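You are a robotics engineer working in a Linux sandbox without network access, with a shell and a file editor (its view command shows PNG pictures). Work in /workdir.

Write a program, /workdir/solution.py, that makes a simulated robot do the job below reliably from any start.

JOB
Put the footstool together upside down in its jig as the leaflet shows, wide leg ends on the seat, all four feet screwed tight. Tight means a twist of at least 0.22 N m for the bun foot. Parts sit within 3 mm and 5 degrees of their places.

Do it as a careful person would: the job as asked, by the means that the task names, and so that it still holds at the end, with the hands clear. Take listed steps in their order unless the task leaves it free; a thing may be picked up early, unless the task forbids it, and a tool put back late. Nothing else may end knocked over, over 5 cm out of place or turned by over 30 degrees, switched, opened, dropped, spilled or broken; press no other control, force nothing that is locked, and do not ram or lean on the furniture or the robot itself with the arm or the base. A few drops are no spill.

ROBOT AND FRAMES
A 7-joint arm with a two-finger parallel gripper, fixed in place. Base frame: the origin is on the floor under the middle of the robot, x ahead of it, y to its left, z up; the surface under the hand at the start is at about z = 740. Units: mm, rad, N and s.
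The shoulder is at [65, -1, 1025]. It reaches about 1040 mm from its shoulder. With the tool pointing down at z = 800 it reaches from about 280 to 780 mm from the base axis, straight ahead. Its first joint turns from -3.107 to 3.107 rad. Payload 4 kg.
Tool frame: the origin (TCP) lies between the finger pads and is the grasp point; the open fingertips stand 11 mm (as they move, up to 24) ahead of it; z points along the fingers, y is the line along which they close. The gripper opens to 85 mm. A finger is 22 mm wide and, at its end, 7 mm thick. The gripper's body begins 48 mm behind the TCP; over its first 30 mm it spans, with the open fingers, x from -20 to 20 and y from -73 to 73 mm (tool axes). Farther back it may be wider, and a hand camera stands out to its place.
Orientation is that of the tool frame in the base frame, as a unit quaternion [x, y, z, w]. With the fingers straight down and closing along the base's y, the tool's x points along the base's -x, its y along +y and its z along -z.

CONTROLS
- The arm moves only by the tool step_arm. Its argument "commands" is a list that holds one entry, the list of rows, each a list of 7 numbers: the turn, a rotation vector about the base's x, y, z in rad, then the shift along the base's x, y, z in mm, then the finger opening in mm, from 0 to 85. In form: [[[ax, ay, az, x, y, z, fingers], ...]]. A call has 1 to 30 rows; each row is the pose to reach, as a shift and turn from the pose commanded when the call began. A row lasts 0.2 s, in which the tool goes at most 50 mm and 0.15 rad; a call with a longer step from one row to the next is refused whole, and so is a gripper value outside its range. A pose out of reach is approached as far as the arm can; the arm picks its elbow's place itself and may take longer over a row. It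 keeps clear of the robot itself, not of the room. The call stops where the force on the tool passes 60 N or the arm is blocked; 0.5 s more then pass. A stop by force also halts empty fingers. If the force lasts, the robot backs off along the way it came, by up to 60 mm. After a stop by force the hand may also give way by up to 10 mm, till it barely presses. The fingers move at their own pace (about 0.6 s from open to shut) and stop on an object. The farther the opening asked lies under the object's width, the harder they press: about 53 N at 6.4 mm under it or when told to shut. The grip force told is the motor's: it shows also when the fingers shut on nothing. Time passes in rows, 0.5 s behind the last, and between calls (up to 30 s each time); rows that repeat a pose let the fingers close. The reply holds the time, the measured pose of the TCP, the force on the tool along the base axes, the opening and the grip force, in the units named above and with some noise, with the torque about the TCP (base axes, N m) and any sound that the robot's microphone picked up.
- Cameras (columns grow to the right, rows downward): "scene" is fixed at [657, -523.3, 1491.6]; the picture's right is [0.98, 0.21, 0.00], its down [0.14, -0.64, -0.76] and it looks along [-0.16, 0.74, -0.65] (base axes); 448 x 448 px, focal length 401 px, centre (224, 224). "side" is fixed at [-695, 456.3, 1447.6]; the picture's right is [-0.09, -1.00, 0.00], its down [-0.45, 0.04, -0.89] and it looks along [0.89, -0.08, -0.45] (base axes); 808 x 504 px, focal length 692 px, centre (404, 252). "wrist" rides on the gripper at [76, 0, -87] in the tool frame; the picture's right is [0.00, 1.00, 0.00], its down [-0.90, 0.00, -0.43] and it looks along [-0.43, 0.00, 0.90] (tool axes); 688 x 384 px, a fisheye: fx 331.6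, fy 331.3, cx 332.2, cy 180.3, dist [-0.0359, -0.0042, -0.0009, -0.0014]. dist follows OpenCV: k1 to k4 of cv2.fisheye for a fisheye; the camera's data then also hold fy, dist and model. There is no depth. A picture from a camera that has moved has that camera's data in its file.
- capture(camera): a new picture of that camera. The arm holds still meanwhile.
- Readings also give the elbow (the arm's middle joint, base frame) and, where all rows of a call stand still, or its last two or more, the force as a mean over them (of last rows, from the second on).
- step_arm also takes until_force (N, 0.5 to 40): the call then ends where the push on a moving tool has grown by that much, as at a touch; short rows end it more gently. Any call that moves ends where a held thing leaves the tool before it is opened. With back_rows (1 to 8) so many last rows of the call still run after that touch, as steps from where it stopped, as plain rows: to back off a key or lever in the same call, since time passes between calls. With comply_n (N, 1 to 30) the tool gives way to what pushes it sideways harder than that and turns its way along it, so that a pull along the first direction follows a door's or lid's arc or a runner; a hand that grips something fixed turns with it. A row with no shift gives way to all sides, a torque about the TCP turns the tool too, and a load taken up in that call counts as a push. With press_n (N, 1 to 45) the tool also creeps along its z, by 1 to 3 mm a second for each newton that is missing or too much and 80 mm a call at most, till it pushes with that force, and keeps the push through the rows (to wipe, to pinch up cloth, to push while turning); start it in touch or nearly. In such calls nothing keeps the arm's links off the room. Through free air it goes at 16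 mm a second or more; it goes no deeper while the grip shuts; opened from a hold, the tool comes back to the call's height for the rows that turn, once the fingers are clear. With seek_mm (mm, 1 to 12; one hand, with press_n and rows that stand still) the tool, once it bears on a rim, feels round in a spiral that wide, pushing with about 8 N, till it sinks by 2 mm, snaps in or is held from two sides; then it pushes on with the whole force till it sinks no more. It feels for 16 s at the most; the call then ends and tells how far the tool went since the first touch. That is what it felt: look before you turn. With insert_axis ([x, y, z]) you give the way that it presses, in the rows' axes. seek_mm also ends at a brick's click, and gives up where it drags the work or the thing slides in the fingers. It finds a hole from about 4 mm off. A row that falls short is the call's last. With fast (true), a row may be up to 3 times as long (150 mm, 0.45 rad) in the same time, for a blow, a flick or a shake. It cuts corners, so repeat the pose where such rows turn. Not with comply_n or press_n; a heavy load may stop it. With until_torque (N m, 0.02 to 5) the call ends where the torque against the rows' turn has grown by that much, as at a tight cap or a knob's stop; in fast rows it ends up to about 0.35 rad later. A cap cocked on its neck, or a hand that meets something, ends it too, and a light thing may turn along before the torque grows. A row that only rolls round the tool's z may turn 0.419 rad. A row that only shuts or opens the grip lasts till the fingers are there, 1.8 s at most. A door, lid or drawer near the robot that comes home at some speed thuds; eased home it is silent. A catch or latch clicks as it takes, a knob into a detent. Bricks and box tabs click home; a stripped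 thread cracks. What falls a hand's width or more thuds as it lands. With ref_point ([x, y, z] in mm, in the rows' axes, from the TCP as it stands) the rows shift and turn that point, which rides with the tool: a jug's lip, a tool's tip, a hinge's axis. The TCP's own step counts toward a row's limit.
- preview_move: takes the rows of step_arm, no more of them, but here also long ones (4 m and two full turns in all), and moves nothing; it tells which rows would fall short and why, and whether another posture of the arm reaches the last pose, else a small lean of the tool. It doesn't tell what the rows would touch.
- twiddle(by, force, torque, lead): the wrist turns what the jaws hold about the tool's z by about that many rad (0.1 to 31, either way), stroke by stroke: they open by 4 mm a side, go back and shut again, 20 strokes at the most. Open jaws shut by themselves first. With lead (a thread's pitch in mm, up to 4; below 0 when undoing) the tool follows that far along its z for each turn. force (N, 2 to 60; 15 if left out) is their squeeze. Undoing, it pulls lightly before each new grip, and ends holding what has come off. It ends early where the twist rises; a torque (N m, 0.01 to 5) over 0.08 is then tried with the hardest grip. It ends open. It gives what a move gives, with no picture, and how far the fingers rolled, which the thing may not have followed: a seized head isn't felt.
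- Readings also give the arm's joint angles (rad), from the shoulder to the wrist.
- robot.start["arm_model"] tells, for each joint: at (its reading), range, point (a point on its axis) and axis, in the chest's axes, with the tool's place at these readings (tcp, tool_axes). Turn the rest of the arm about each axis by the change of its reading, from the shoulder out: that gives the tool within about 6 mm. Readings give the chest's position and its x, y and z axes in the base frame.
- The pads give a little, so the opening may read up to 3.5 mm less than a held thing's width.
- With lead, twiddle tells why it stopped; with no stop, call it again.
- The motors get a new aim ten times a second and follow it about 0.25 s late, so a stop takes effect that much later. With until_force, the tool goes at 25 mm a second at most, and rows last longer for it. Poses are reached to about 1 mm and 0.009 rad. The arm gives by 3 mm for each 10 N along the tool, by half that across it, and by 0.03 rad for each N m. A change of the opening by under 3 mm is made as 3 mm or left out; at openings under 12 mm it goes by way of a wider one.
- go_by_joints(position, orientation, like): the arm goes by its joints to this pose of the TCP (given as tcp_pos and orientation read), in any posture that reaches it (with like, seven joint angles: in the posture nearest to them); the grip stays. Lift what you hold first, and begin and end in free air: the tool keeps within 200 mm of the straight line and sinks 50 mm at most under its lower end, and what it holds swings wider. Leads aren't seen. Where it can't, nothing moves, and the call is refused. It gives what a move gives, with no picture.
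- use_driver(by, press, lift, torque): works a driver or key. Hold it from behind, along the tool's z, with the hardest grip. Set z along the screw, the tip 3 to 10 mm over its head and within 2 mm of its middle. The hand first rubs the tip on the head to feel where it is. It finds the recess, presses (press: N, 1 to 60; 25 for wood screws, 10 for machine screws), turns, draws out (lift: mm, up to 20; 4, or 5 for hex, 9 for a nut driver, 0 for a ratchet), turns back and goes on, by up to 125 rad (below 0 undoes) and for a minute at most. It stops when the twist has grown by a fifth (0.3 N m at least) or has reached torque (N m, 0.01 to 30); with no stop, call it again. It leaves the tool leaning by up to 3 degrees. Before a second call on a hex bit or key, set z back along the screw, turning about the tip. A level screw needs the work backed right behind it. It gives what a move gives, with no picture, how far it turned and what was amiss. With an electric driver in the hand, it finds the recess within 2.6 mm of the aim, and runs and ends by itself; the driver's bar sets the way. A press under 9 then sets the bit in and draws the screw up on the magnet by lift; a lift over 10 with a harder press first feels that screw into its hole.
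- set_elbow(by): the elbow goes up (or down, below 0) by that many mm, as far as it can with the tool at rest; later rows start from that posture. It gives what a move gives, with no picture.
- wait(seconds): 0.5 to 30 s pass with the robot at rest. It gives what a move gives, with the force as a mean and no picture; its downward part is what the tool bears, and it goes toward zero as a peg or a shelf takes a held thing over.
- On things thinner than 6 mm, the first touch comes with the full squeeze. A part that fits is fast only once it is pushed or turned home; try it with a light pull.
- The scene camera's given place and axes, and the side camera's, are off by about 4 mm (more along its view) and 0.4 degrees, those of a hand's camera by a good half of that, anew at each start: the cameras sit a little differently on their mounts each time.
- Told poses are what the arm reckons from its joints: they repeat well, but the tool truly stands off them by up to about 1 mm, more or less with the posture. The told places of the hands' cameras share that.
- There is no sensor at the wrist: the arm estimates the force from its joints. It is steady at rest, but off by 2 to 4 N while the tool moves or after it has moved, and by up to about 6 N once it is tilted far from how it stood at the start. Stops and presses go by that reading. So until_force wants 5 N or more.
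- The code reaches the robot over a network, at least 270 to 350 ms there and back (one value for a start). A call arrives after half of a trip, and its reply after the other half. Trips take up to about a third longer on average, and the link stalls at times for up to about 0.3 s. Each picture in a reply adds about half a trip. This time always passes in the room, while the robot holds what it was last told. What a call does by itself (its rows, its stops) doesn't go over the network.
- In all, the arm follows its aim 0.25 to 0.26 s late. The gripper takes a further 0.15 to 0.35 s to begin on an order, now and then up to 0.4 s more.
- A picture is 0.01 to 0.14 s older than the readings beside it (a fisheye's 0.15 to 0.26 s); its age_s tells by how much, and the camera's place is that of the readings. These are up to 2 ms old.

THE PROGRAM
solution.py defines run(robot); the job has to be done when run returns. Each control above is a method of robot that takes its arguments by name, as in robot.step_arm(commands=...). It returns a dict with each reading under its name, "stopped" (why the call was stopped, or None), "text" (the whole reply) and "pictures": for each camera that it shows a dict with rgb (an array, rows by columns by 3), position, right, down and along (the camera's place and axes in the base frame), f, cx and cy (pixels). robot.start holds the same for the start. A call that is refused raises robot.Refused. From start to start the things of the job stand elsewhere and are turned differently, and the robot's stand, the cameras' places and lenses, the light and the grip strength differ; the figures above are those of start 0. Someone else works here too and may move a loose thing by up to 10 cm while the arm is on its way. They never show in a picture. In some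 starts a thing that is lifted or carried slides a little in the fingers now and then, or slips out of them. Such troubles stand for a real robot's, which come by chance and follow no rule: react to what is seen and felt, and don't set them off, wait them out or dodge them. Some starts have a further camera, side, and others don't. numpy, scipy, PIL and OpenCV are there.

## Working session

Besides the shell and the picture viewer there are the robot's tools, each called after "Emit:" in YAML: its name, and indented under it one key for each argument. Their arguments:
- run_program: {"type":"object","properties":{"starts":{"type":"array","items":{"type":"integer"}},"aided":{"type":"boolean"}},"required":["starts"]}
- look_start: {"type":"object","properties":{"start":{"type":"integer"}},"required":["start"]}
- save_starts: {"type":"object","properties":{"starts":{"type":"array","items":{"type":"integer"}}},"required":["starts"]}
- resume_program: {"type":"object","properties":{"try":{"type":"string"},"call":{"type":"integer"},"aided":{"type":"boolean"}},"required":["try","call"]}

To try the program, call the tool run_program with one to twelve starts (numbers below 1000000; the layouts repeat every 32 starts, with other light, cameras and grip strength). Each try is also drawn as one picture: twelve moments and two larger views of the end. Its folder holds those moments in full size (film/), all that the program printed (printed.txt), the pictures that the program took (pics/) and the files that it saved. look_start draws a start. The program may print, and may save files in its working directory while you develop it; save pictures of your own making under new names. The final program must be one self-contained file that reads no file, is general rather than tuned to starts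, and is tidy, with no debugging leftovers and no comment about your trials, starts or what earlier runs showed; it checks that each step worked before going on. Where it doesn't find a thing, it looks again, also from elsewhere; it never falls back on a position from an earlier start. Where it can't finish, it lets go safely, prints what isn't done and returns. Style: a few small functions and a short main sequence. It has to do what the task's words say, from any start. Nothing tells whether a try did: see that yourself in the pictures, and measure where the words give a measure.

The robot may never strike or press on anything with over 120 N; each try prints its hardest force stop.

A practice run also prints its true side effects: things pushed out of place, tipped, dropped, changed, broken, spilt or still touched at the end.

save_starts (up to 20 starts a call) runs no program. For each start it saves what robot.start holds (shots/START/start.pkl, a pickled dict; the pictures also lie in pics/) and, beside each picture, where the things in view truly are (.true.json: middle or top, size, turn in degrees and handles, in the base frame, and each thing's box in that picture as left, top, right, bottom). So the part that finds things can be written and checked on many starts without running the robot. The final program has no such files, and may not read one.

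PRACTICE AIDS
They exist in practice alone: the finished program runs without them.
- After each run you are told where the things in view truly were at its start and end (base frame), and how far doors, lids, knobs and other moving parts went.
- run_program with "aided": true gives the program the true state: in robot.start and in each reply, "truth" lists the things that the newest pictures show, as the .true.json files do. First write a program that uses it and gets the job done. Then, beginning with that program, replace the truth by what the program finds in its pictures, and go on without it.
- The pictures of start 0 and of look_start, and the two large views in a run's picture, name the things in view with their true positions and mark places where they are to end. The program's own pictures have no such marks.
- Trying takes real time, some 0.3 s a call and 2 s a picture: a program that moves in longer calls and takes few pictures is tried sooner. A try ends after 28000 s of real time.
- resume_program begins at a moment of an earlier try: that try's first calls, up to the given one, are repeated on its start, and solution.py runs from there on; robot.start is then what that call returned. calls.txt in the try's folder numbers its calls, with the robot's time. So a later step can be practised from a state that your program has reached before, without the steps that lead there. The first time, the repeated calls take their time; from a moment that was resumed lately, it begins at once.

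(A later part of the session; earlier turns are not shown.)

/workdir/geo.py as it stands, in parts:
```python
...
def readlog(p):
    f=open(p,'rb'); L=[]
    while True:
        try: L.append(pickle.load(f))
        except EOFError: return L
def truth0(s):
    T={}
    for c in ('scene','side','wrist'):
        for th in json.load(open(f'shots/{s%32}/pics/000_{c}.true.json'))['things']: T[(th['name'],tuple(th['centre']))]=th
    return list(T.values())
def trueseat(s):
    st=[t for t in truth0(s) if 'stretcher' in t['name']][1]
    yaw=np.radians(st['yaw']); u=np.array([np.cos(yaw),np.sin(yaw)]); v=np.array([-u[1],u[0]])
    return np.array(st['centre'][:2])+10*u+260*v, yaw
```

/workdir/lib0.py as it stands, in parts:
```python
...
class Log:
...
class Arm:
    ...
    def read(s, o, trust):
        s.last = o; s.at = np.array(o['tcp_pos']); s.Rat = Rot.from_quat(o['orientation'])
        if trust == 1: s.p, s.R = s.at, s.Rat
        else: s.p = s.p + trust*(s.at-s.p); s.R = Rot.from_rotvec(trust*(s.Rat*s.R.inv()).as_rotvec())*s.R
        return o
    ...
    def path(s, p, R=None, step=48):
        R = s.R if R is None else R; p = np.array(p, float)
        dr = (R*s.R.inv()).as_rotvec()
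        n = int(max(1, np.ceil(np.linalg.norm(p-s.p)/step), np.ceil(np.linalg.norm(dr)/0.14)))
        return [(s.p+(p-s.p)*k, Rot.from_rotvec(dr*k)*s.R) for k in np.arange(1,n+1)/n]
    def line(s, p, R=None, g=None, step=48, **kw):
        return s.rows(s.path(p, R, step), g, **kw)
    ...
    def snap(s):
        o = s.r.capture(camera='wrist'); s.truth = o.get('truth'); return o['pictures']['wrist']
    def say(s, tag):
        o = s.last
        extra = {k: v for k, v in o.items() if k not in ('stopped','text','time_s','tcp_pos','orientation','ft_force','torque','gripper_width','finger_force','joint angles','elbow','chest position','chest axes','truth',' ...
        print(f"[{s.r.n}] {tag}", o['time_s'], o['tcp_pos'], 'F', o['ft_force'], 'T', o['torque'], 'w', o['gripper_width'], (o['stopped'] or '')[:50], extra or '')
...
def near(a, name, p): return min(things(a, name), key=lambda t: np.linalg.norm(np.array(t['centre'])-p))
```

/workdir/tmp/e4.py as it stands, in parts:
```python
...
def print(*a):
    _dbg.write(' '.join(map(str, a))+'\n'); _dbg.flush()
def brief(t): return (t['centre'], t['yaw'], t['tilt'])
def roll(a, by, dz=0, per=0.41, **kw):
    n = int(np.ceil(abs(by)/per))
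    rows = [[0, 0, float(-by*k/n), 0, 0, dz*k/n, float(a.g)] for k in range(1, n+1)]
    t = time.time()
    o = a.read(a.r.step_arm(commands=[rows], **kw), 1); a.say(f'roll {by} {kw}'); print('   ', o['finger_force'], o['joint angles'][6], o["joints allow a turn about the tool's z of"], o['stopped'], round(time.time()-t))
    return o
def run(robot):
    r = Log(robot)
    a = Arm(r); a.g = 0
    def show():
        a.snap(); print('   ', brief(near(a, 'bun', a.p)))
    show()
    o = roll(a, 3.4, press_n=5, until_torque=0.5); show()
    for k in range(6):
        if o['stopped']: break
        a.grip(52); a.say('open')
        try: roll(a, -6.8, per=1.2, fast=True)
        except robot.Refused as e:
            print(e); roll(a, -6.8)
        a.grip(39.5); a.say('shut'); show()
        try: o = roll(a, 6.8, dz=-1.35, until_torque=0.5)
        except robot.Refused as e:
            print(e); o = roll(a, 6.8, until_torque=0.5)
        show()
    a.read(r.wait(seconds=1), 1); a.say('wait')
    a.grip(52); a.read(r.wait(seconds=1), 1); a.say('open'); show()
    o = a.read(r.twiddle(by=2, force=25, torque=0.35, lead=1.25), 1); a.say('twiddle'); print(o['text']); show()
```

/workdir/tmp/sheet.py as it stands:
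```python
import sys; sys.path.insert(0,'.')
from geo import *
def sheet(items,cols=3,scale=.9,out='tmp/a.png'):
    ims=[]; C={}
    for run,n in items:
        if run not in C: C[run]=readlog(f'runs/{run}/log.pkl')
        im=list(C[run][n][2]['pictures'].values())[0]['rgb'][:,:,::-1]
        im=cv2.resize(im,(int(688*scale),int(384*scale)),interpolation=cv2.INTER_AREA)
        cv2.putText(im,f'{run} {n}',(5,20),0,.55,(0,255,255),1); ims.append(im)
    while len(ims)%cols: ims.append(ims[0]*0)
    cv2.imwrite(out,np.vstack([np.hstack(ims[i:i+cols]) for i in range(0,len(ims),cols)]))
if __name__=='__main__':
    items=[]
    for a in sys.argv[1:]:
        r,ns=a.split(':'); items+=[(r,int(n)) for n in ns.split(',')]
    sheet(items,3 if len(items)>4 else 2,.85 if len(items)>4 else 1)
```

```bash
cd /workdir; cat runs/009_start9/dbg.txt
```

```text
    ([538.0, -108.0, 953.0], 87.0, 0)
[2] roll 3.4 {'press_n': 5, 'until_torque': 0.5} 199.8 [537.5, -107.9, 966.5] F [-2.1, 2.0, 4.8] T [-0.01, 0.18, -0.11] w 41.2  
    39.1 -3.084 [0.524, -6.283] None 143
    ([538.0, -108.0, 952.0], -108.0, 0)
[4] open 202.2 [537.6, -107.8, 966.5] F [-0.1, 0.4, -0.4] T [0.02, 0.13, -0.15] w 52.5  {'mean force': [-0.17, 0.36, -0.34]}
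row 1 steps farther than a row can; nothing moved
[5] roll -6.8 {} 209.8 [537.9, -108.3, 964.0] F [-0.7, -1.1, 0.7] T [0.36, -0.08, -0.14] w 52.5  
    0.0 2.609 [6.283, -0.524] None 22
[6] shut 211.0 [537.8, -108.1, 963.9] F [-0.7, -1.0, 0.8] T [0.31, -0.06, -0.15] w 42.0  {'mean force': [-0.74, -1.09, 0.85]}
    ([538.0, -108.0, 952.0], -108.0, 0)
[8] roll 6.8 {'until_torque': 0.5} 217.9 [538.1, -107.7, 962.6] F [-1.9, 0.5, 0.4] T [-0.03, 0.07, -0.18] w 42.0  
    17.8 -2.578 [0.524, -6.283] None 99
    ([539.0, -108.0, 951.0], -137.0, 0)
[10] open 219.8 [538.1, -107.7, 962.6] F [-1.0, 0.6, 0.4] T [-0.06, 0.07, -0.16] w 51.9  {'mean force': [-1.09, 0.6, 0.3]}
row 1 steps farther than a row can; nothing moved
[11] roll -6.8 {} 226.5 [538.0, -108.4, 962.1] F [-0.9, 0.6, 0.5] T [-0.03, 0.05, -0.03] w 51.9  
    0.1 2.574 [6.283, -0.524] None 18
[12] shut 227.9 [538.4, -107.8, 962.5] F [0.3, 0.7, 0.3] T [-0.01, 0.19, -0.05] w 42.0  {'mean force': [-0.27, 0.51, -0.18]}
    ([539.0, -108.0, 951.0], -137.0, 0)
[14] roll 6.8 {'until_torque': 0.5} 234.8 [538.4, -107.5, 961.4] F [-2.4, 0.6, 1.0] T [0.07, 0.19, -0.12] w 42.0  
    18.7 -2.585 [0.524, -6.283] None 104
    ([539.0, -107.0, 950.0], -167.0, 0)
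[16] open 236.7 [538.0, -108.2, 961.5] F [-0.6, 1.0, -0.6] T [-0.1, 0.09, -0.08] w 51.9  {'mean force': [-0.93, 0.45, -0.39]}
row 1 steps farther than a row can; nothing moved
[17] roll -6.8 {} 243.5 [538.3, -108.5, 960.8] F [-0.3, 0.9, -0.2] T [0.12, 0.03, -0.07] w 51.9  
    0.0 2.576 [6.283, -0.524] None 14
[18] shut 245.1 [538.2, -107.6, 960.9] F [-1.1, 1.2, -0.5] T [0.01, -0.16, -0.07] w 41.2  {'mean force': [-0.99, 1.28, -0.2]}
    ([539.0, -108.0, 950.0], -167.0, 0)
[20] roll 6.8 {'until_torque': 0.5} 252.0 [538.3, -107.1, 959.6] F [-2.9, 2.0, 0.5] T [0.1, 0.18, -0.18] w 41.2  
    18.3 -2.555 [0.524, -6.283] None 83
    ([539.0, -107.0, 948.0], 163.0, 0)
[22] open 253.8 [538.0, -108.7, 959.9] F [0.2, 1.2, -0.3] T [0.03, 0.28, -0.04] w 52.5  {'mean force': [-0.62, 2.23, -0.25]}
row 1 steps farther than a row can; nothing moved
[23] roll -6.8 {} 260.5 [538.5, -107.9, 959.4] F [-0.8, -0.1, 0.7] T [0.14, -0.04, -0.15] w 52.5  
    0.1 2.62 [6.283, -0.524] None 13
[24] shut 262.1 [538.5, -107.4, 959.7] F [1.7, 1.7, 0.6] T [0.02, 0.14, -0.17] w 42.0  {'mean force': [0.33, 1.09, 0.68]}
    ([539.0, -107.0, 948.0], 164.0, 0)
[26] roll 6.8 {'until_torque': 0.5} 265.7 [538.6, -107.6, 959.3] F [0.2, 0.6, -0.5] T [0.03, 0.13, -0.22] w 41.5 stopped in row 6: the torque grew by the amount as 
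    17.3 1.279 [5.236, -2.618] stopped in row 6: the torque grew by the amount asked; the commanded pose is now the measured one 34
    ([538.0, -108.0, 948.0], 71.0, 0)
[28] wait 268.0 [538.5, -107.6, 959.3] F [0.5, 0.1, -0.5] T [-0.01, 0.13, -0.23] w 41.5  {'mean force': [0.19, 0.24, -0.23]}
[30] open 271.2 [538.5, -107.6, 959.3] F [-0.5, 1.0, -1.1] T [-0.08, 0.12, -0.02] w 52.5  {'mean force': [-0.53, 0.98, -1.09]}
    ([538.0, -108.0, 948.0], 71.0, 0)
[32] twiddle 284.8 [538.6, -107.5, 959.5] F [-0.5, -0.9, 0.7] T [0.15, 0.16, -0.21] w 61.2 the twist at the wrist rose to the torque asked fo {'mean force': [-0.11, -0.5, 0.69], 'fingers rolled': 0.017, 'strokes': 2}
time_s: 284.8
tcp_pos: [538.6, -107.5, 959.5]
orientation: [0.887, 0.462, 0.0, 0.0]
ft_force: [-0.5, -0.9, 0.7]
mean force: [-0.11, -0.5, 0.69]
torque: [0.15, 0.16, -0.21]
gripper_width: 61.2
finger_force: 0.1
joint angles: [-0.14, 0.499, 0.133, 1.482, -0.07, 1.164, 1.243]
elbow: [259.9, -32.9, 1394.1]
chest position: [-0.0, -0.0, 1025.0]
chest axes: [[1.0, 0.0, 0.0], [0.0, 1.0, 0.0], [0.0, 0.0, 1.0]]
fingers rolled: 0.017
strokes: 2
stopped: the twist at the wrist rose to the torque asked for
    ([538.0, -108.0, 948.0], 66.0, 0)
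```

```bash
cd /workdir && python3 - <<'E'
s=open('tmp/e4.py').read()
s=s[:s.index('def run')]+'''
def run(robot):
    r = Log(robot)
    a = Arm(r); a.g = 0
    def show():
        a.snap(); print('   ', brief(near(a, 'bun', a.p)))
    c = a.p.copy(); R = a.R
    for d in (1.2, 2.2, 3.5):
        a.line([*a.p[:2], 984], R); a.line(c+[0, d, 15], R); show()
        a.line(c+[0, d, -4], R, step=4, until_force=7); a.say(f'down {d}'); show()
        if a.at[2] > 969:
            a.rows([(a.p, a.R)]*2, press_n=8, seek_mm=4); a.say('seek'); show()
    o = roll(a, 3.4, dz=-0.7, until_torque=0.5); show()
    for k in range(6):
        if o['stopped']: break
        a.g = 52; n = 17
        rows = [[0,0,0,0,0,0,52.]]+[[0,0,6.8*k/n,0,0,0,52.] for k in range(1,n+1)]+[[0,0,6.8,0,0,0,39.5]]
        a.read(r.step_arm(commands=[rows]), 1); a.g = 39.5; a.say('back'); print(a.last['finger_force'])
        o = roll(a, 6.8, dz=-1.35, until_torque=0.5)
        show()
    for tq in (0.3, 0.45, 0.6, 0.8, 1.1, 1.6):
        o = a.read(r.twiddle(by=1, force=25, torque=tq, lead=1.25), 1); a.say(f'twiddle {tq}'); print(o['stopped']); show()
'''
open('tmp/e5.py','w').write(s)
E
cat lib0.py tmp/e5.py > solution.py
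```

```text
(no output)
```

Emit:
resume_program:
  try: "runs/007_start9"
  call: 127
  aided: true

```text
start 9: the program ran to its end; ended at 374 s after 47 calls; force stops 0; side effects: none; picture: runs/010_start9/film.png
truly, at the start (base frame, mm): turned stool leg middle [377.0, 350.0, 807.0], turned -103.0 degrees; turned stool leg middle [547.0, 205.0, 807.0], turned 23.0 degrees; turned stool leg middle [338.0, 280.0, 807.0], turned -35.0 degrees; turned stool leg middle [491.0, 269.0, 807.0], turned -99.0 degrees; notched stretcher middle [450.0, -225.0, 760.0], turned 0.0 degrees; notched stretcher middle [450.0, -290.0, 760.0], turned 0.0 degrees; bun foot middle [293.0, -362.0, 766.0], turned 146.0 degrees; bun foot middle [375.0, -501.0, 754.0], turned 93.0 degrees; bun foot middle [269.0, -282.0, 766.0], turned 46.0 degrees; bun foot middle [561.0, -444.0, 766.0], turned -100.0 degrees; padded stool top middle [460.0, -30.0, 850.0], turned -90.0 degrees; stool jig middle [430.0, -30.0, 761.0], turned -90.0 degrees; footstool leaflet middle [745.0, 61.0, 873.0], turned -87.0 degrees
truly, at the end (base frame, mm): turned stool leg middle [385.0, 47.0, 863.0], turned -142.0 degrees; turned stool leg middle [539.0, -109.0, 863.0], turned -12.0 degrees; turned stool leg middle [540.0, 45.0, 863.0], turned -75.0 degrees; turned stool leg middle [383.0, -108.0, 863.0], turned -149.0 degrees; notched stretcher middle [462.0, -31.0, 926.0], turned -45.0 degrees; notched stretcher middle [463.0, -31.0, 926.0], turned 45.0 degrees; bun foot middle [293.0, -362.0, 766.0], turned 146.0 degrees; bun foot middle [375.0, -501.0, 754.0], turned 93.0 degrees; bun foot middle [539.0, -110.0, 948.0], turned 56.0 degrees; bun foot middle [561.0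, -444.0, 766.0], turned -100.0 degrees; padded stool top middle [462.0, -31.0, 850.0], turned -90.0 degrees; stool jig middle [430.0, -30.0, 761.0], turned -90.0 degrees; footstool leaflet middle [745.0, 61.0, 873.0], turned -87.0 degrees; staple strip middle [844.0, -317.0, 749.0], turned -93.0 degrees; staple box middle [841.0, -343.0, 754.0], turned -95.0 degrees; staple strip middle [845.0, -343.0, 749.0], turned -96.0 degrees
```

```bash
cd /workdir; cat runs/010_start9/dbg.txt
```

```text
    ([538.0, -106.0, 968.0], 87.0, 3)
[4] down 1.2 193.3 [538.5, -106.8, 976.8] F [-0.9, 0.2, 1.2] T [0.07, 0.07, -0.06] w 41.2 stopped in row 4: the force on the tool changed by 
    ([538.0, -106.0, 962.0], 87.0, 3)
[6] seek 210.8 [539.8, -110.1, 967.6] F [1.2, 1.7, -1.4] T [0.0, -0.07, -0.1] w 41.2 stopped in row 2: it sank and bears again, or is h {'mean force': [-1.0, 0.88, 7.35], 'the tool went since the first touch': [1.1, -3.3, -9.5]}
    ([540.0, -110.0, 953.0], 87.0, 0)
    ([538.0, -106.0, 968.0], 87.0, 2)
[11] down 2.2 215.8 [538.1, -105.7, 976.6] F [-0.4, 0.5, 0.3] T [0.07, 0.28, -0.1] w 41.2 stopped in row 4: the force on the tool changed by 
    ([538.0, -106.0, 962.0], 87.0, 2)
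[13] seek 224.5 [539.7, -110.1, 967.2] F [0.5, 0.5, 1.0] T [0.07, 0.2, 0.04] w 41.2 stopped in row 2: it sank and bears again, or is h {'mean force': [-0.92, 1.17, 6.58], 'the tool went since the first touch': [1.5, -4.1, -9.4]}
    ([540.0, -110.0, 953.0], 87.0, 0)
    ([538.0, -104.0, 968.0], 88.0, 1)
[18] down 3.5 229.4 [538.4, -104.5, 976.6] F [-0.5, 0.6, -0.1] T [0.04, 0.1, -0.04] w 41.2 stopped in row 4: the force on the tool changed by 
    ([538.0, -104.0, 962.0], 88.0, 2)
[20] seek 238.2 [539.9, -109.9, 967.5] F [-0.7, 0.6, 1.5] T [0.24, -0.14, 0.04] w 41.2 stopped in row 2: it sank and bears again, or is h {'mean force': [-0.93, 1.08, 6.51], 'the tool went since the first touch': [1.2, -5.3, -9.4]}
    ([540.0, -110.0, 953.0], 88.0, 0)
[22] roll 3.4 {'until_torque': 0.5} 242.6 [539.4, -109.4, 966.8] F [-4.2, 0.0, -1.0] T [0.2, 0.09, -0.01] w 41.2  
    39.5 -2.599 [0.524, -6.283] None 51
    ([540.0, -110.0, 952.0], -107.0, 0)
[24] back 250.9 [540.1, -109.5, 966.8] F [-0.7, -0.1, -0.6] T [0.21, -0.1, -0.11] w 42.0  
17.8
[25] roll 6.8 {'until_torque': 0.5} 257.3 [539.9, -109.9, 965.4] F [-1.5, 1.1, -0.1] T [-0.02, 0.14, -0.11] w 42.0  
    17.4 -2.594 [0.524, -6.283] None 72
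    ([540.0, -110.0, 951.0], -137.0, 0)
[27] back 265.9 [540.0, -109.9, 965.2] F [-0.7, 0.6, 0.6] T [0.12, 0.08, -0.17] w 42.0  
18.8
[28] roll 6.8 {'until_torque': 0.5} 273.7 [539.5, -109.9, 963.9] F [-0.3, 0.8, 0.4] T [-0.15, 0.39, -0.13] w 42.0  
    18.4 -2.627 [0.524, -6.283] None 98
    ([540.0, -110.0, 950.0], -166.0, 0)
[30] back 282.3 [539.7, -109.9, 963.4] F [-0.6, 0.0, -0.8] T [0.15, -0.01, -0.02] w 41.2  
18.4
[31] roll 6.8 {'until_torque': 0.5} 288.8 [539.7, -109.6, 962.1] F [-1.0, 0.1, 1.0] T [0.08, 0.23, -0.2] w 41.2  
    18.5 -2.587 [0.524, -6.283] None 80
    ([540.0, -110.0, 948.0], 164.0, 0)
[33] back 297.3 [540.5, -109.7, 962.2] F [2.6, 1.1, 0.0] T [-0.02, 0.25, -0.15] w 42.0  
18.0
[34] roll 6.8 {'until_torque': 0.5} 299.7 [539.6, -109.5, 961.6] F [-0.9, 0.6, 0.5] T [-0.02, 0.13, -0.42] w 41.5 stopped in row 6: the torque grew by the amount as 
    18.5 1.463 [5.585, -2.269] stopped in row 6: the torque grew by the amount asked; the commanded pose is now the measured one 30
    ([540.0, -110.0, 948.0], 72.0, 0)
[36] twiddle 0.3 312.6 [539.6, -109.6, 961.9] F [-0.7, 1.4, -1.0] T [-0.26, 0.07, -0.14] w 62.3 the twist at the wrist rose to the torque asked fo {'mean force': [-0.5, 0.83, -1.07], 'fingers rolled': 0.0, 'strokes': 2}
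the twist at the wrist rose to the torque asked for
    ([540.0, -110.0, 948.0], 66.0, 0)
[38] twiddle 0.45 325.9 [539.5, -109.8, 962.0] F [0.1, 0.5, -1.3] T [0.07, 0.24, 0.03] w 61.2 the twist at the wrist rose to the torque asked fo {'mean force': [0.06, 0.71, -1.27], 'fingers rolled': 0.0, 'strokes': 2}
the twist at the wrist rose to the torque asked for
    ([540.0, -110.0, 948.0], 64.0, 0)
[40] twiddle 0.6 338.9 [539.6, -109.7, 962.2] F [-0.7, 0.3, -0.2] T [0.08, -0.04, -0.26] w 61.2 the twist at the wrist rose to the torque asked fo {'mean force': [-0.64, 0.32, -0.12], 'fingers rolled': 0.017, 'strokes': 2}
the twist at the wrist rose to the torque asked for
    ([540.0, -110.0, 948.0], 61.0, 0)
[42] twiddle 0.8 347.3 [541.1, -109.8, 962.3] F [0.6, 0.7, 0.1] T [-0.04, 0.25, 0.07] w 62.1  {'mean force': [0.36, 0.62, -0.09], 'fingers rolled': 0.995, 'strokes': 1}
None
    ([540.0, -110.0, 948.0], 58.0, 0)
[44] twiddle 1.1 365.2 [540.4, -110.9, 962.2] F [-0.1, 0.3, -0.9] T [0.13, 0.06, -0.11] w 62.3  {'mean force': [-0.44, 0.1, -0.95], 'fingers rolled': 0.995, 'strokes': 2}
None
    ([539.0, -110.0, 948.0], 57.0, 0)
[46] twiddle 1.6 373.6 [539.2, -113.7, 962.4] F [-1.1, 0.7, -0.2] T [-0.07, -0.19, -0.19] w 61.5  {'mean force': [-1.34, 0.33, -0.24], 'fingers rolled': 0.995, 'strokes': 1}
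None
    ([539.0, -110.0, 948.0], 56.0, 0)
```

```bash
cd /workdir && python3 tmp/sheet.py 006_start0:7,9,15 006_start13:7,15,17 006_start20:7,9,17 006_start30:9,15,17
```

```text
(no output)
```

View /workdir/tmp/a.png

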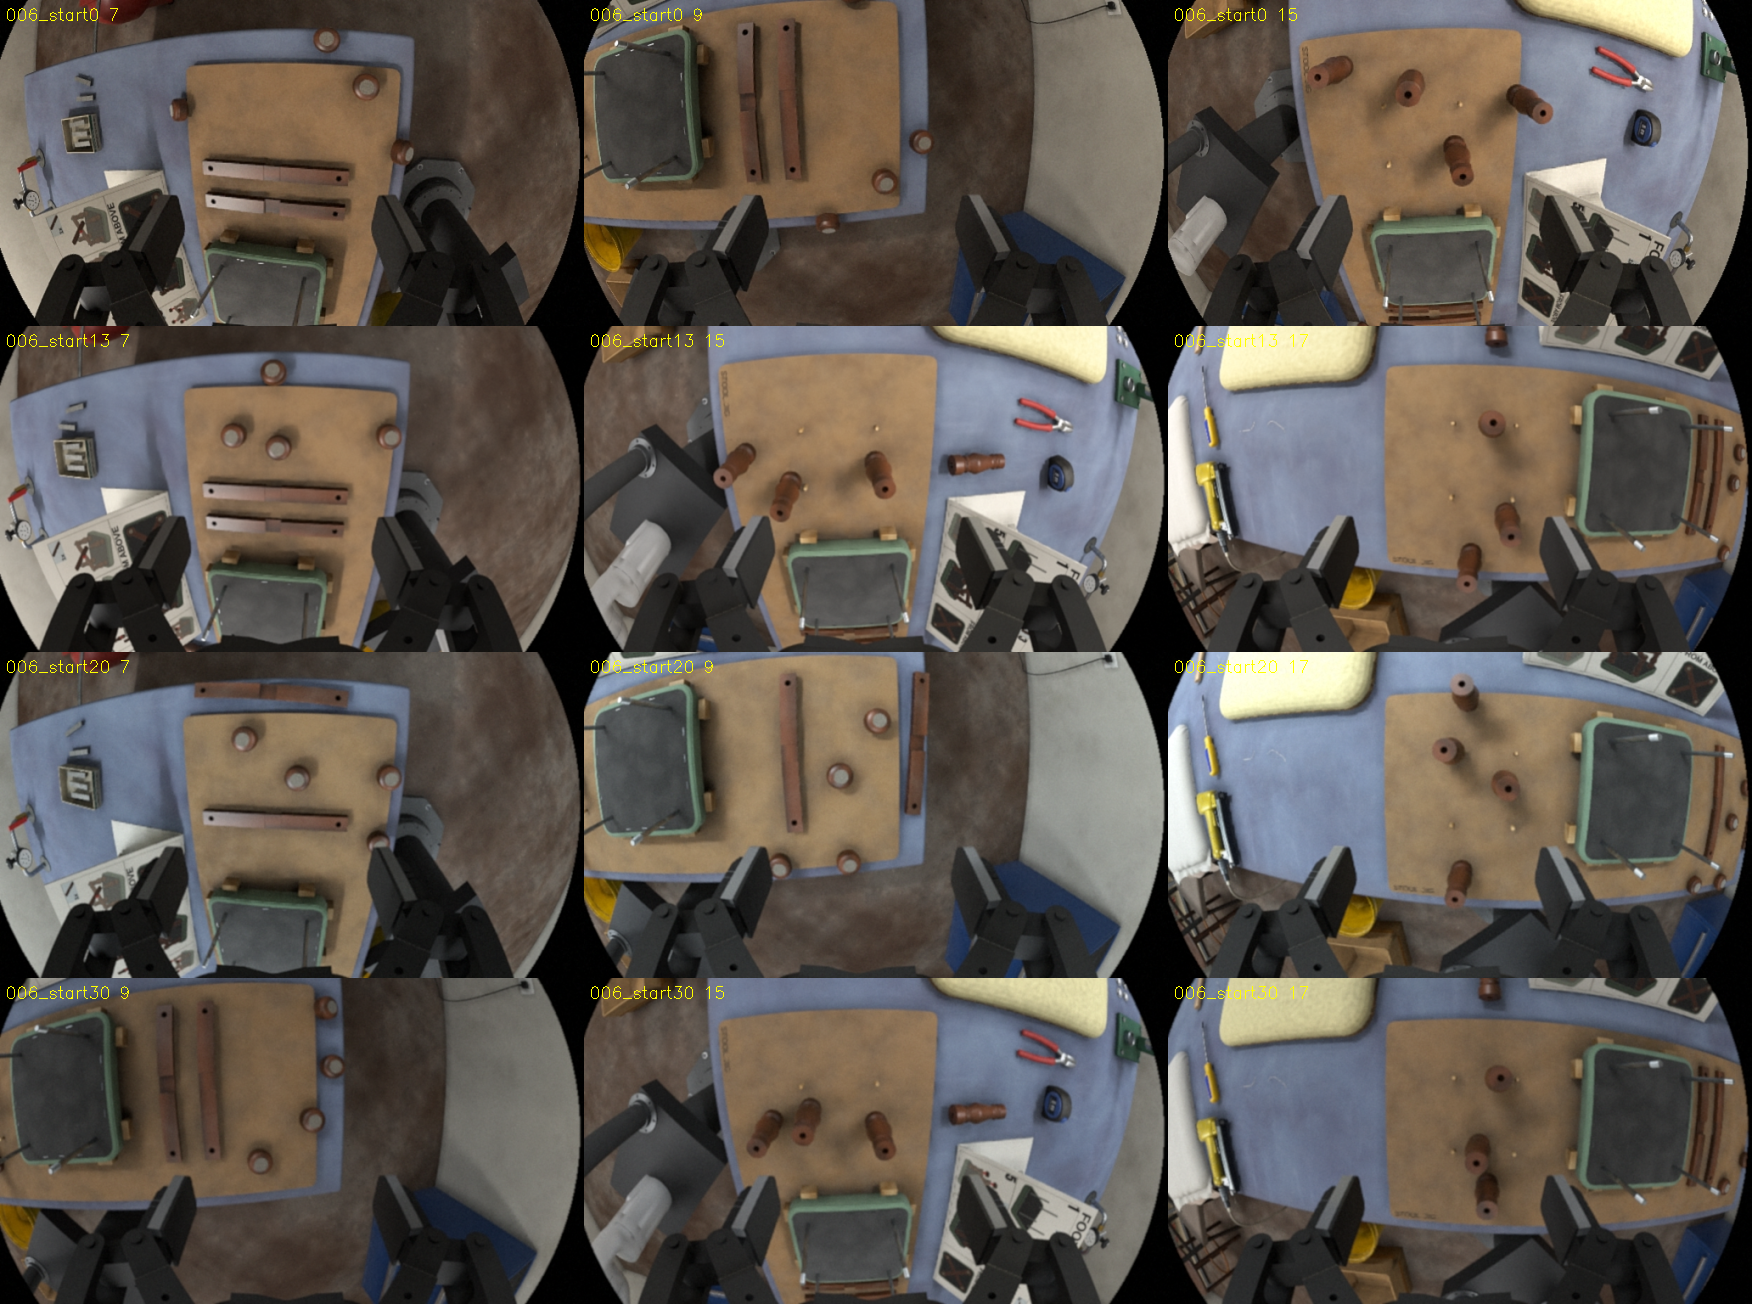

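```bash
cd /workdir && python3 tmp/sheet.py 006_start13:19,21,25 006_start0:29,31,33 007_start9:90,117,119,121,125,127; grep -c . runs/007_start*/calls.txt
```

```text
runs/007_start1/calls.txt:69
runs/007_start10/calls.txt:68
runs/007_start22/calls.txt:102
runs/007_start24/calls.txt:120
runs/007_start26/calls.txt:102
runs/007_start9/calls.txt:127
```

View /workdir/tmp/a.png

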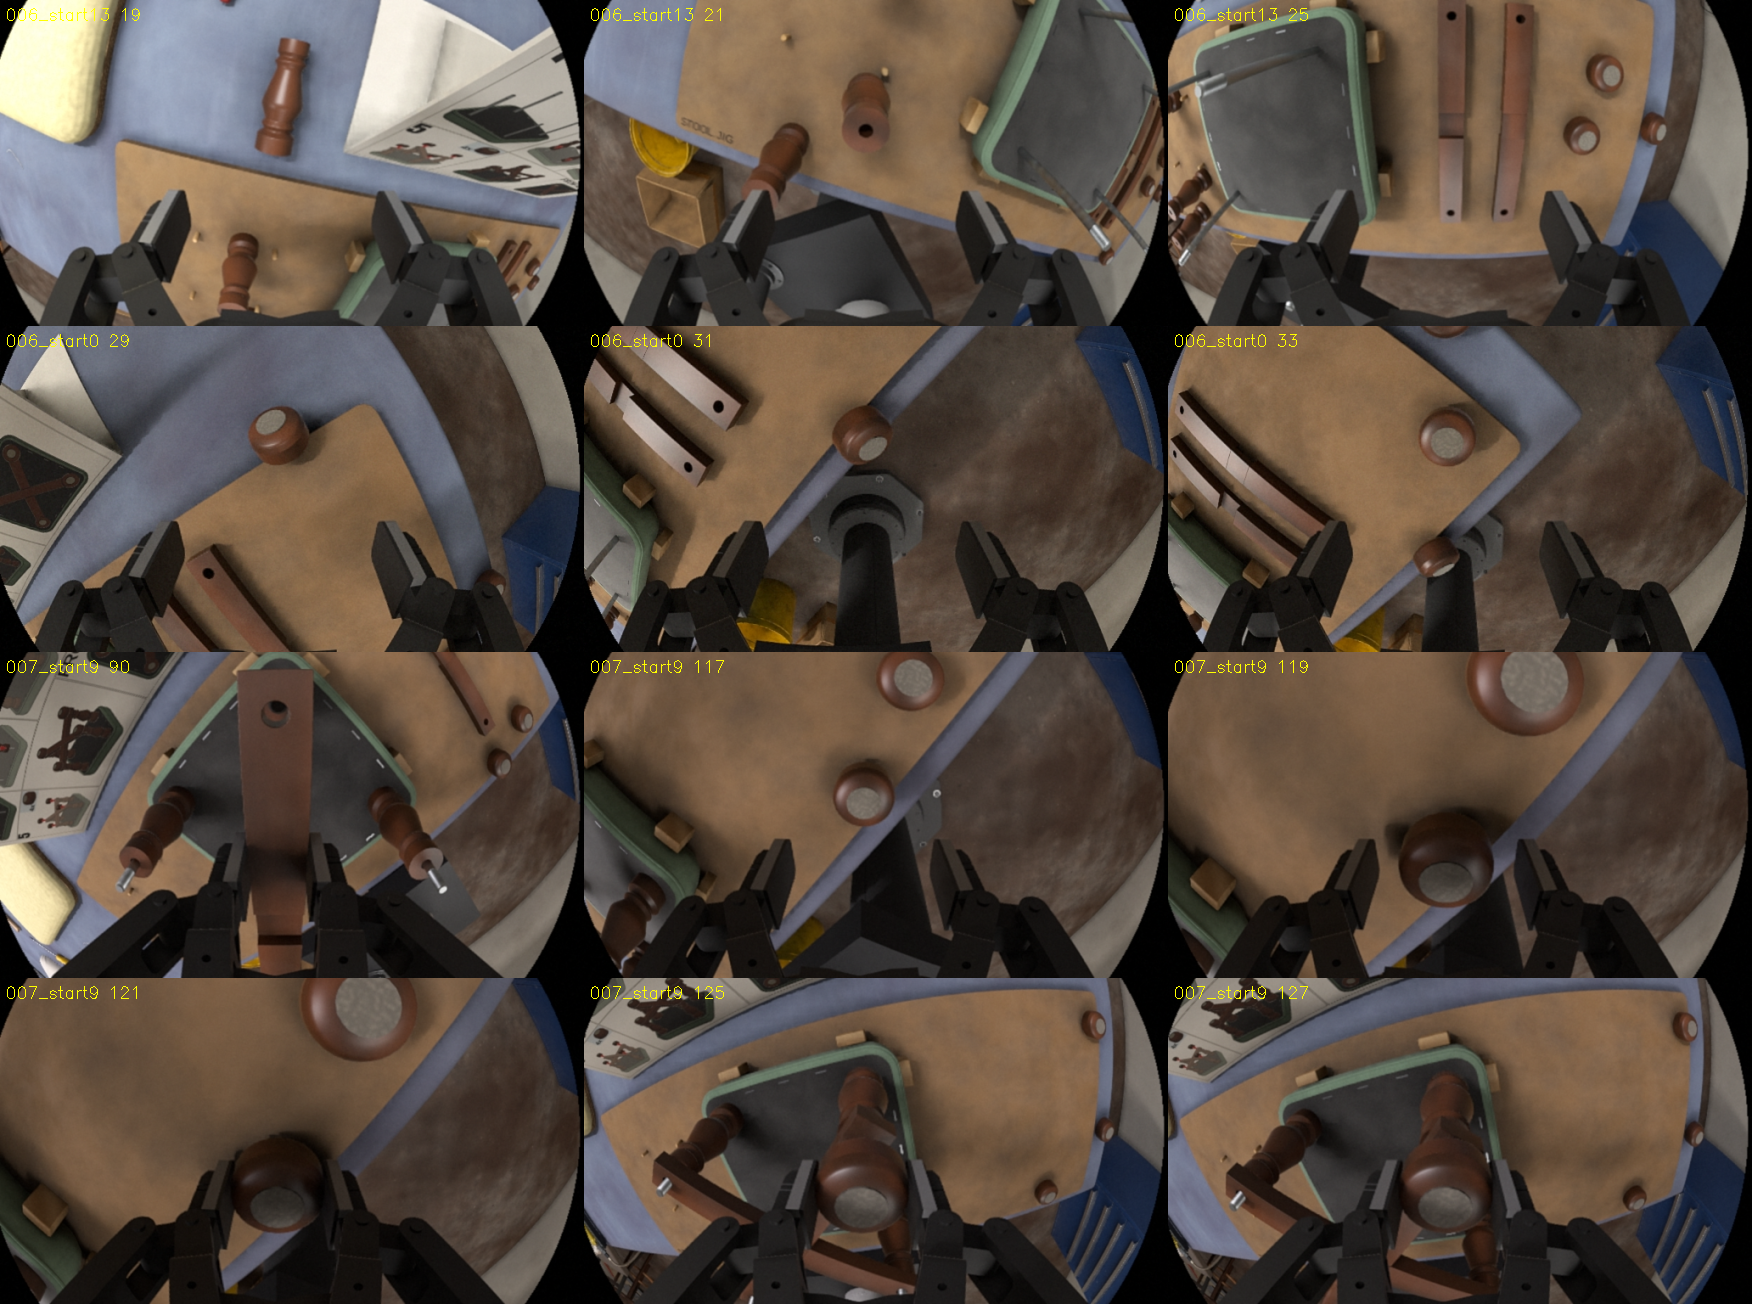

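```bash
cd /workdir && python3 - <<'E'
import sys; sys.path.insert(0,'.')
from geo import *
for r in ('007_start9','007_start26'):
    L=readlog(f'runs/{r}/log.pkl')
    print(r,[(i,int(o['tcp_pos'][2]),int(o['gripper_width'])) for i,(n,k,o) in enumerate(L) if n=='capture'])
E
python3 tmp/sheet.py 007_start9:3,5,7,9,12,14,16,20 007_start26:52 007_start22:36 007_start9:92,97
```

```text
Traceback (most recent call last):
  File "<stdin>", line 5, in <module>
KeyError: 'tcp_pos'
Traceback (most recent call last):
  File "/workdir/tmp/sheet.py", line 16, in <module>
    sheet(items,3 if len(items)>4 else 2,.85 if len(items)>4 else 1)
    ~~~~~^^^^^^^^^^^^^^^^^^^^^^^^^^^^^^^^^^^^^^^^^^^^^^^^^^^^^^^^^^^
  File "/workdir/tmp/sheet.py", line 7, in sheet
    im=list(C[run][n][2]['pictures'].values())[0]['rgb'][:,:,::-1]
       ~~~~~~~~~~~~~~~~~~~~~~~~~~~~~~~~~~~~~~~^^^
IndexError: list index out of range
```

View /workdir/tmp/a.png

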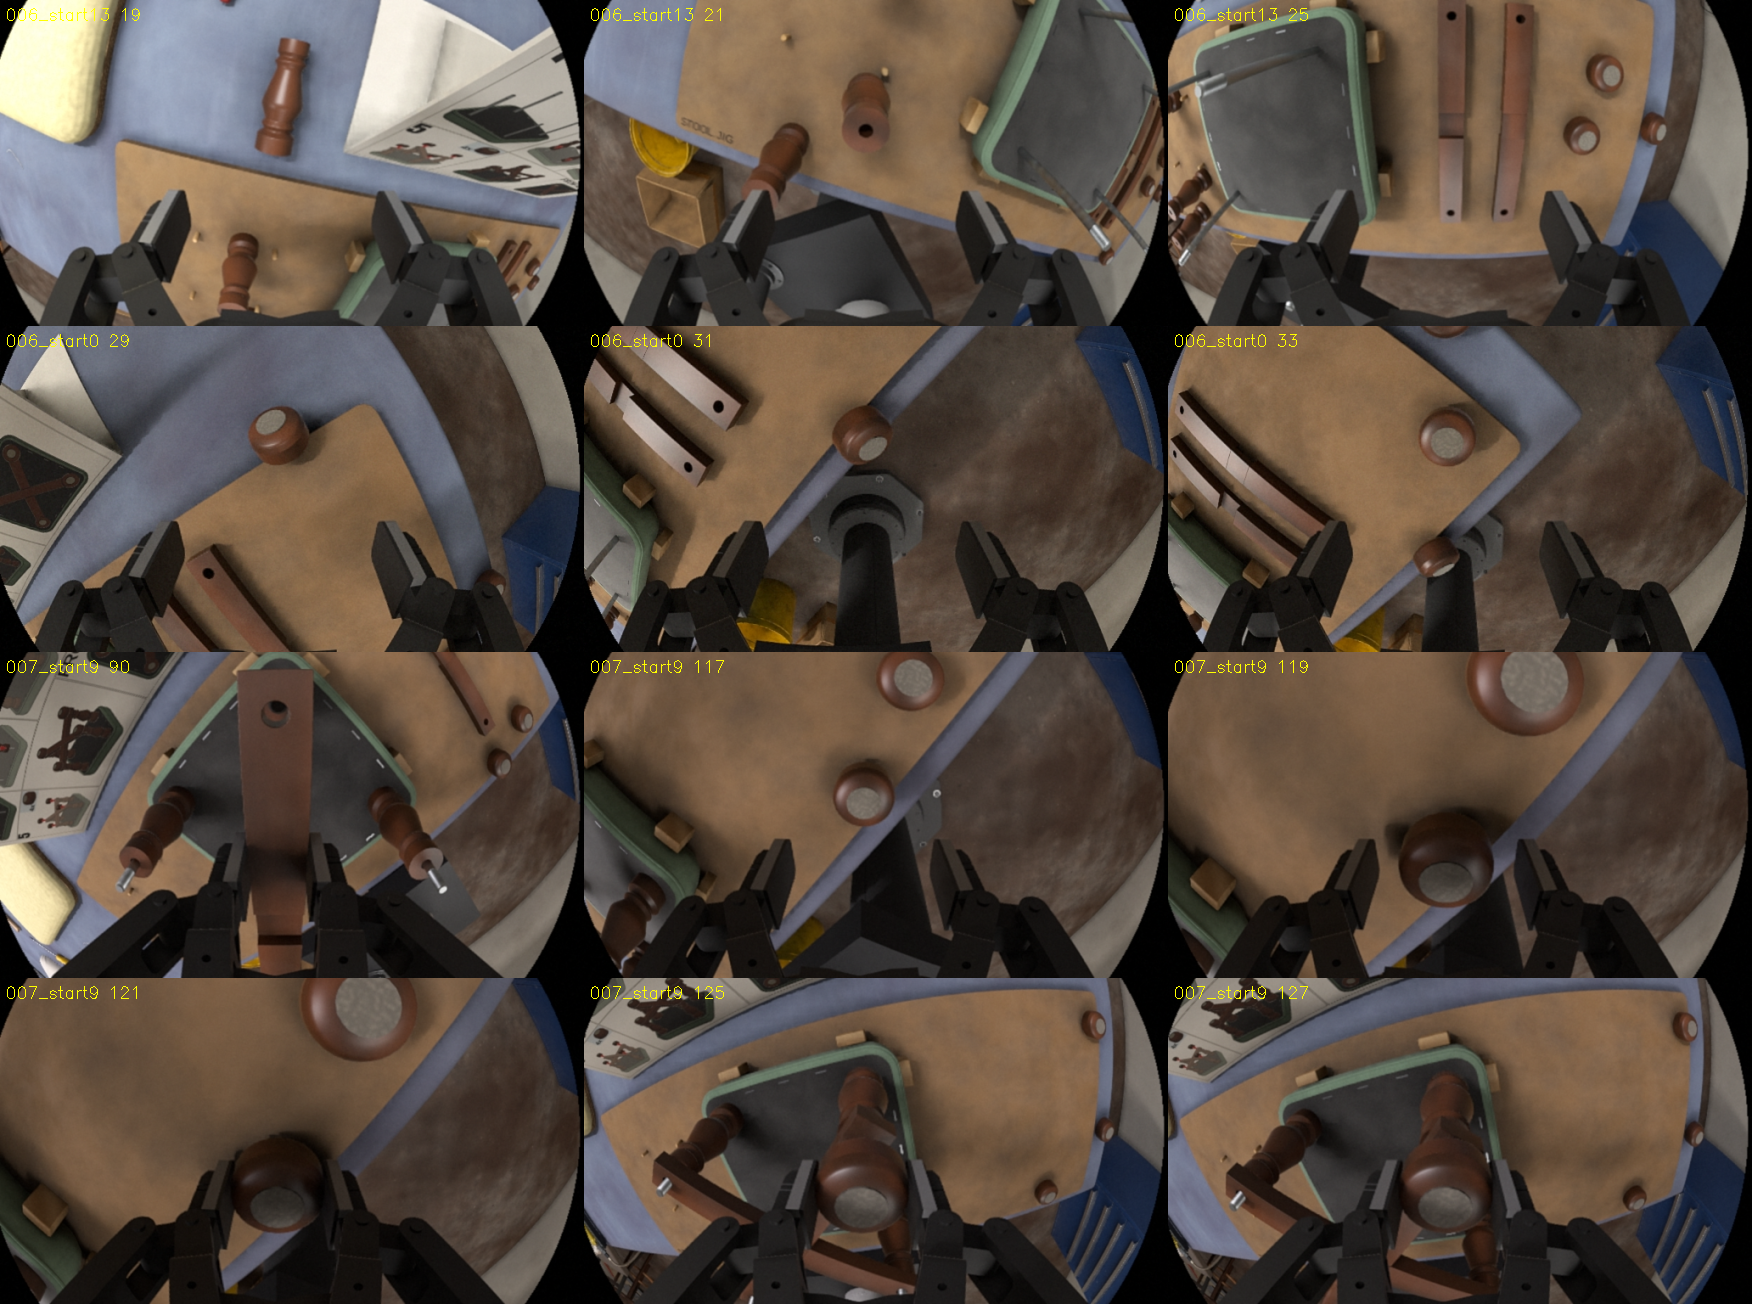

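```bash
cd /workdir && python3 - <<'E'
import sys; sys.path.insert(0,'.')
from geo import *
for r in ('007_start9','007_start26'):
    L=readlog(f'runs/{r}/log.pkl')
    print(r,[(i,int(L[i-1][2]['tcp_pos'][2]),int(L[i-1][2]['gripper_width'])) for i,(n,k,o) in enumerate(L) if n=='capture' and 'tcp_pos' in L[i-1][2]])
print(L[3][2].keys(), {k:v for k,v in L[3][2]['pictures']['wrist'].items() if k!='rgb'})
print(L[0][2].keys())
E
```

```text
007_start9 [(3, 1102, 85), (5, 1046, 85), (7, 1034, 85), (9, 1046, 85), (12, 931, 55), (14, 856, 55), (16, 856, 29), (20, 1060, 29), (25, 1010, 55), (28, 931, 55), (30, 855, 55), (32, 855, 29), (36, 1060, 29), (41, 1010, 54), (44, 931, 54), (46, 855, 54), (48, 856, 29), (52, 1059, 29), (57, 1010, 54), (60, 930, 54), (62, 855, 54), (64, 856, 29), (68, 1060, 29), (73, 1010, 54), (76, 853, 54), (78, 784, 56), (82, 853, 54), (84, 777, 54), (86, 777, 26), (90, 981, 26), (92, 943, 26), (96, 1040, 54), (99, 853, 54), (101, 778, 54), (103, 778, 26), (107, 982, 26), (109, 950, 26), (111, 944, 26), (114, 1035, 54), (117, 854, 64), (119, 780, 64), (121, 780, 41), (125, 984, 41), (127, 967, 41)]
007_start26 [(3, 1103, 85), (5, 1045, 85), (7, 1035, 85), (9, 1045, 85), (12, 931, 55), (14, 856, 55), (16, 856, 29), (20, 1058, 29), (25, 1009, 54), (28, 930, 54), (30, 855, 54), (32, 856, 29), (36, 1060, 29), (41, 1010, 55), (44, 931, 55), (46, 855, 55), (48, 856, 29), (52, 1060, 29), (58, 1009, 54), (61, 950, 54), (63, 875, 54), (65, 876, 0), (70, 950, 55), (72, 876, 55), (74, 875, 0), (79, 951, 54), (81, 875, 54), (83, 876, 0), (88, 950, 54), (90, 875, 54), (92, 876, 0), (97, 950, 55), (99, 875, 55), (101, 876, 0)]
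dict_keys(['stopped', 'text', 'taken', 'truth', 'pictures']) {'position': array([ 384.5,  338. , 1208.2]), 'right': array([ 0.7084, -0.7057, -0.0063]), 'down': array([-0.6977, -0.7017,  0.1446]), 'along': array([-0.1065, -0.0981, -0.9895]), 'f': 331.6, 'cx': 332.2, 'cy': 180.3, 'fy': 331.3, 'dist': array([-0.0359, -0.0042, -0.0009, -0.0014]), 'model': 'fisheye', 'age_s': 0.221}
dict_keys(['stopped', 'text', 'time_s', 'tcp_pos', 'orientation', 'ft_force', 'torque', 'gripper_width', 'finger_force', 'joint angles', 'elbow', 'chest position', 'chest axes', 'truth', 'pictures', 'arm_model'])
```

```bash
cd /workdir && python3 tmp/sheet.py 007_start9:3,5,7,9,12,14,16,20 007_start26:52 007_start22:36 007_start9:92,96
```

```text
(no output)
```

View /workdir/tmp/a.png

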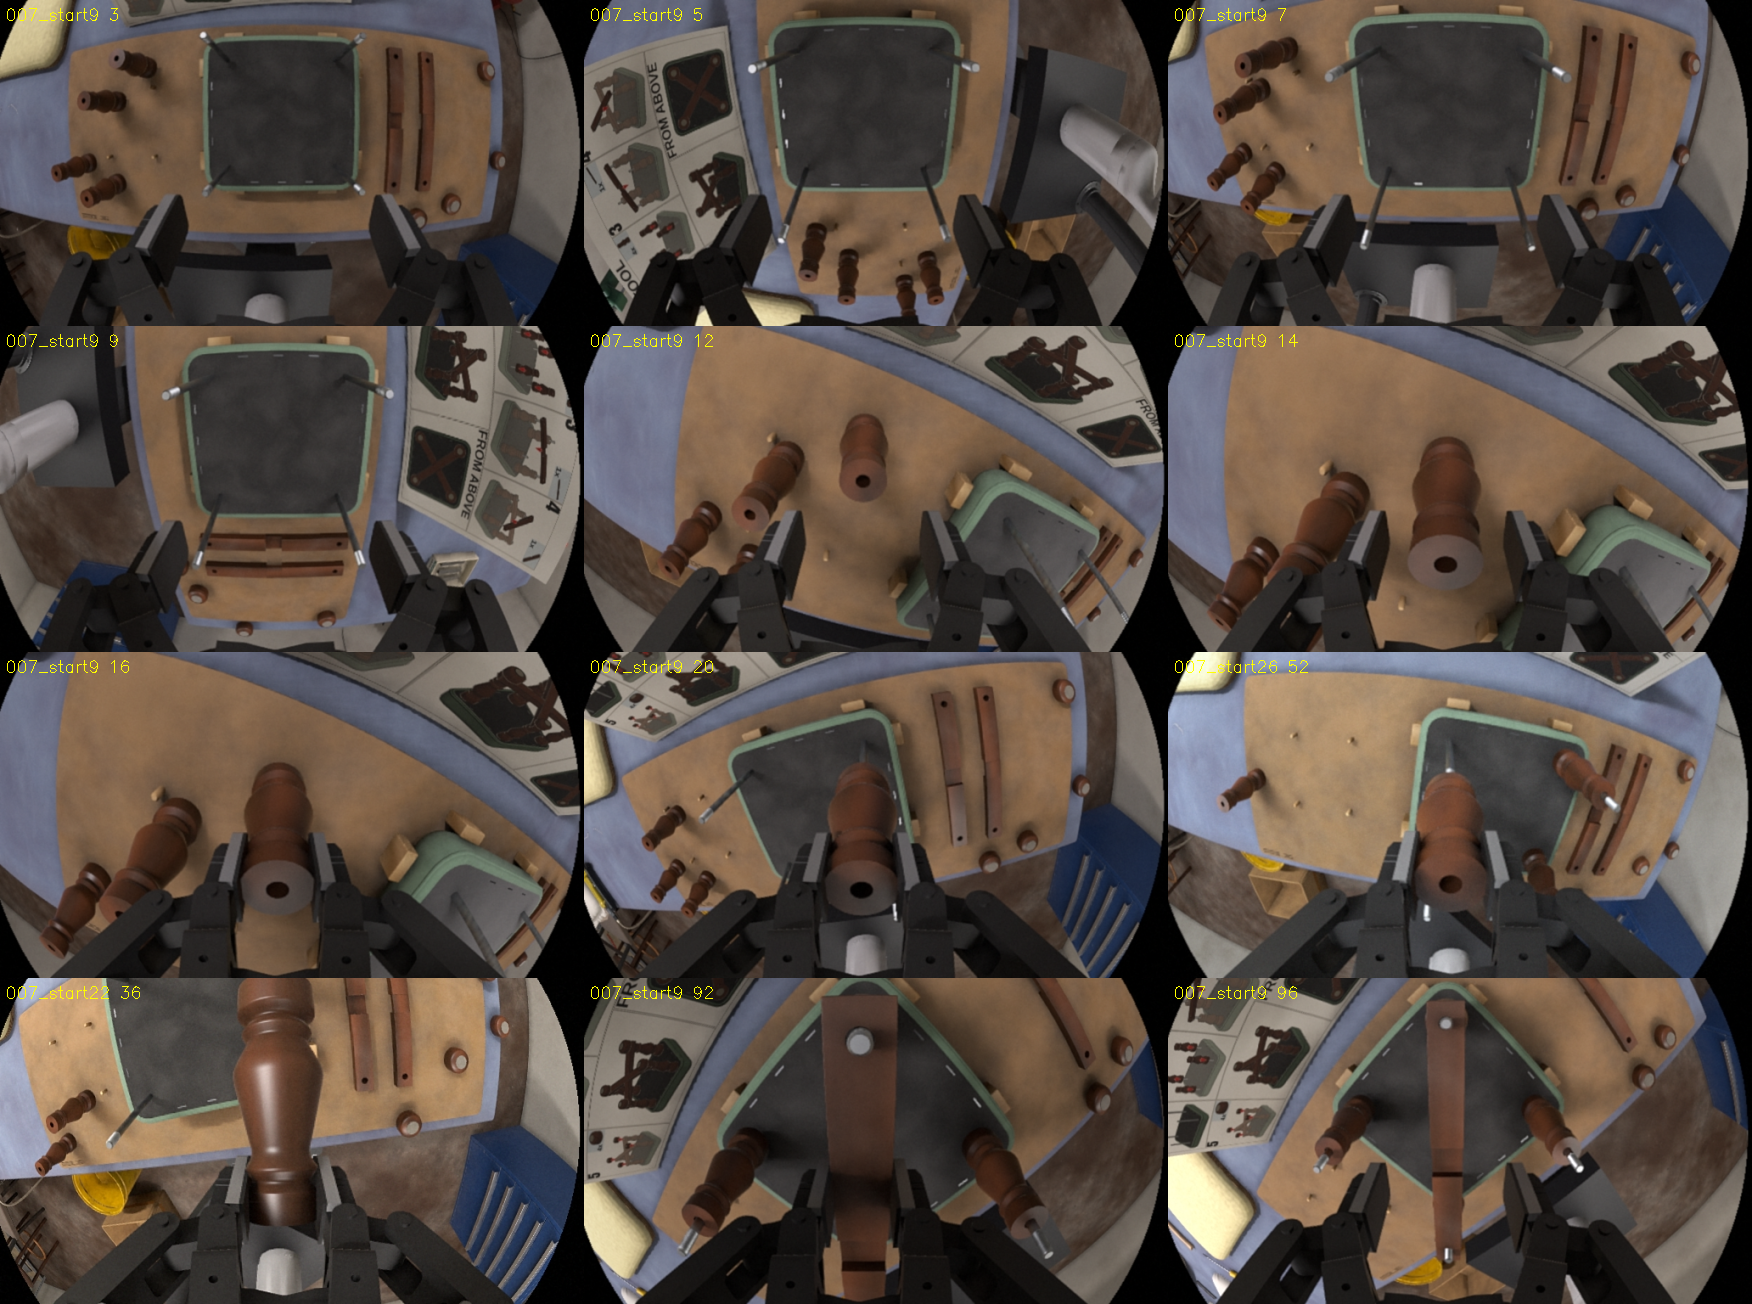

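```bash
cd /workdir && cat > tmp/l2.py <<'E'
import sys; sys.path.insert(0,'.')
from geo import *
for s in range(32):
    c,yaw=trueseat(s); u=np.array([np.cos(yaw),np.sin(yaw)]); v=np.array([-u[1],u[0]])
    r=lambda p: np.hypot(p[0]-60,p[1])
    rods=[r(c+78*i*u+78*j*v) for i in(1,-1) for j in (1,-1)]
    T=truth0(s)
    L=[t for t in T if 'leaflet' in t['name']][0]; d=np.array(L['centre'][:2])-c
    f=lambda n: ' '.join(f"{r(t['centre']):.0f}" for t in T if n in t['name'])
    print(s,c.round(),round(np.degrees(yaw)),'rods',np.round([min(rods),max(rods)]),'legs',f(' leg'),'str',f('stretcher'),'feet',f('bun'),'leaf',round(d@u),round(d@v),round(L['yaw']-np.degrees(yaw)))
E
python3 tmp/l2.py; python3 - <<'E'
import cv2,numpy as np
a=cv2.imread('/workdir/shots/0/pics/000_scene.png'); b=cv2.imread('/workdir/shots/0/pics/000_side.png'); c=cv2.imread('/workdir/shots/13/pics/000_side.png')
cv2.imwrite('/workdir/tmp/a.png',np.hstack([cv2.resize(a,(1008,1008),interpolation=cv2.INTER_CUBIC),np.vstack([b,c])]))
E
```

```text
Traceback (most recent call last):
  File "/workdir/tmp/l2.py", line 8, in <module>
    L=[t for t in T if 'leaflet' in t['name']][0]; d=np.array(L['centre'][:2])-c
      ~~~~~~~~~~~~~~~~~~~~~~~~~~~~~~~~~~~~~~~~^^^
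IndexError: list index out of range
```

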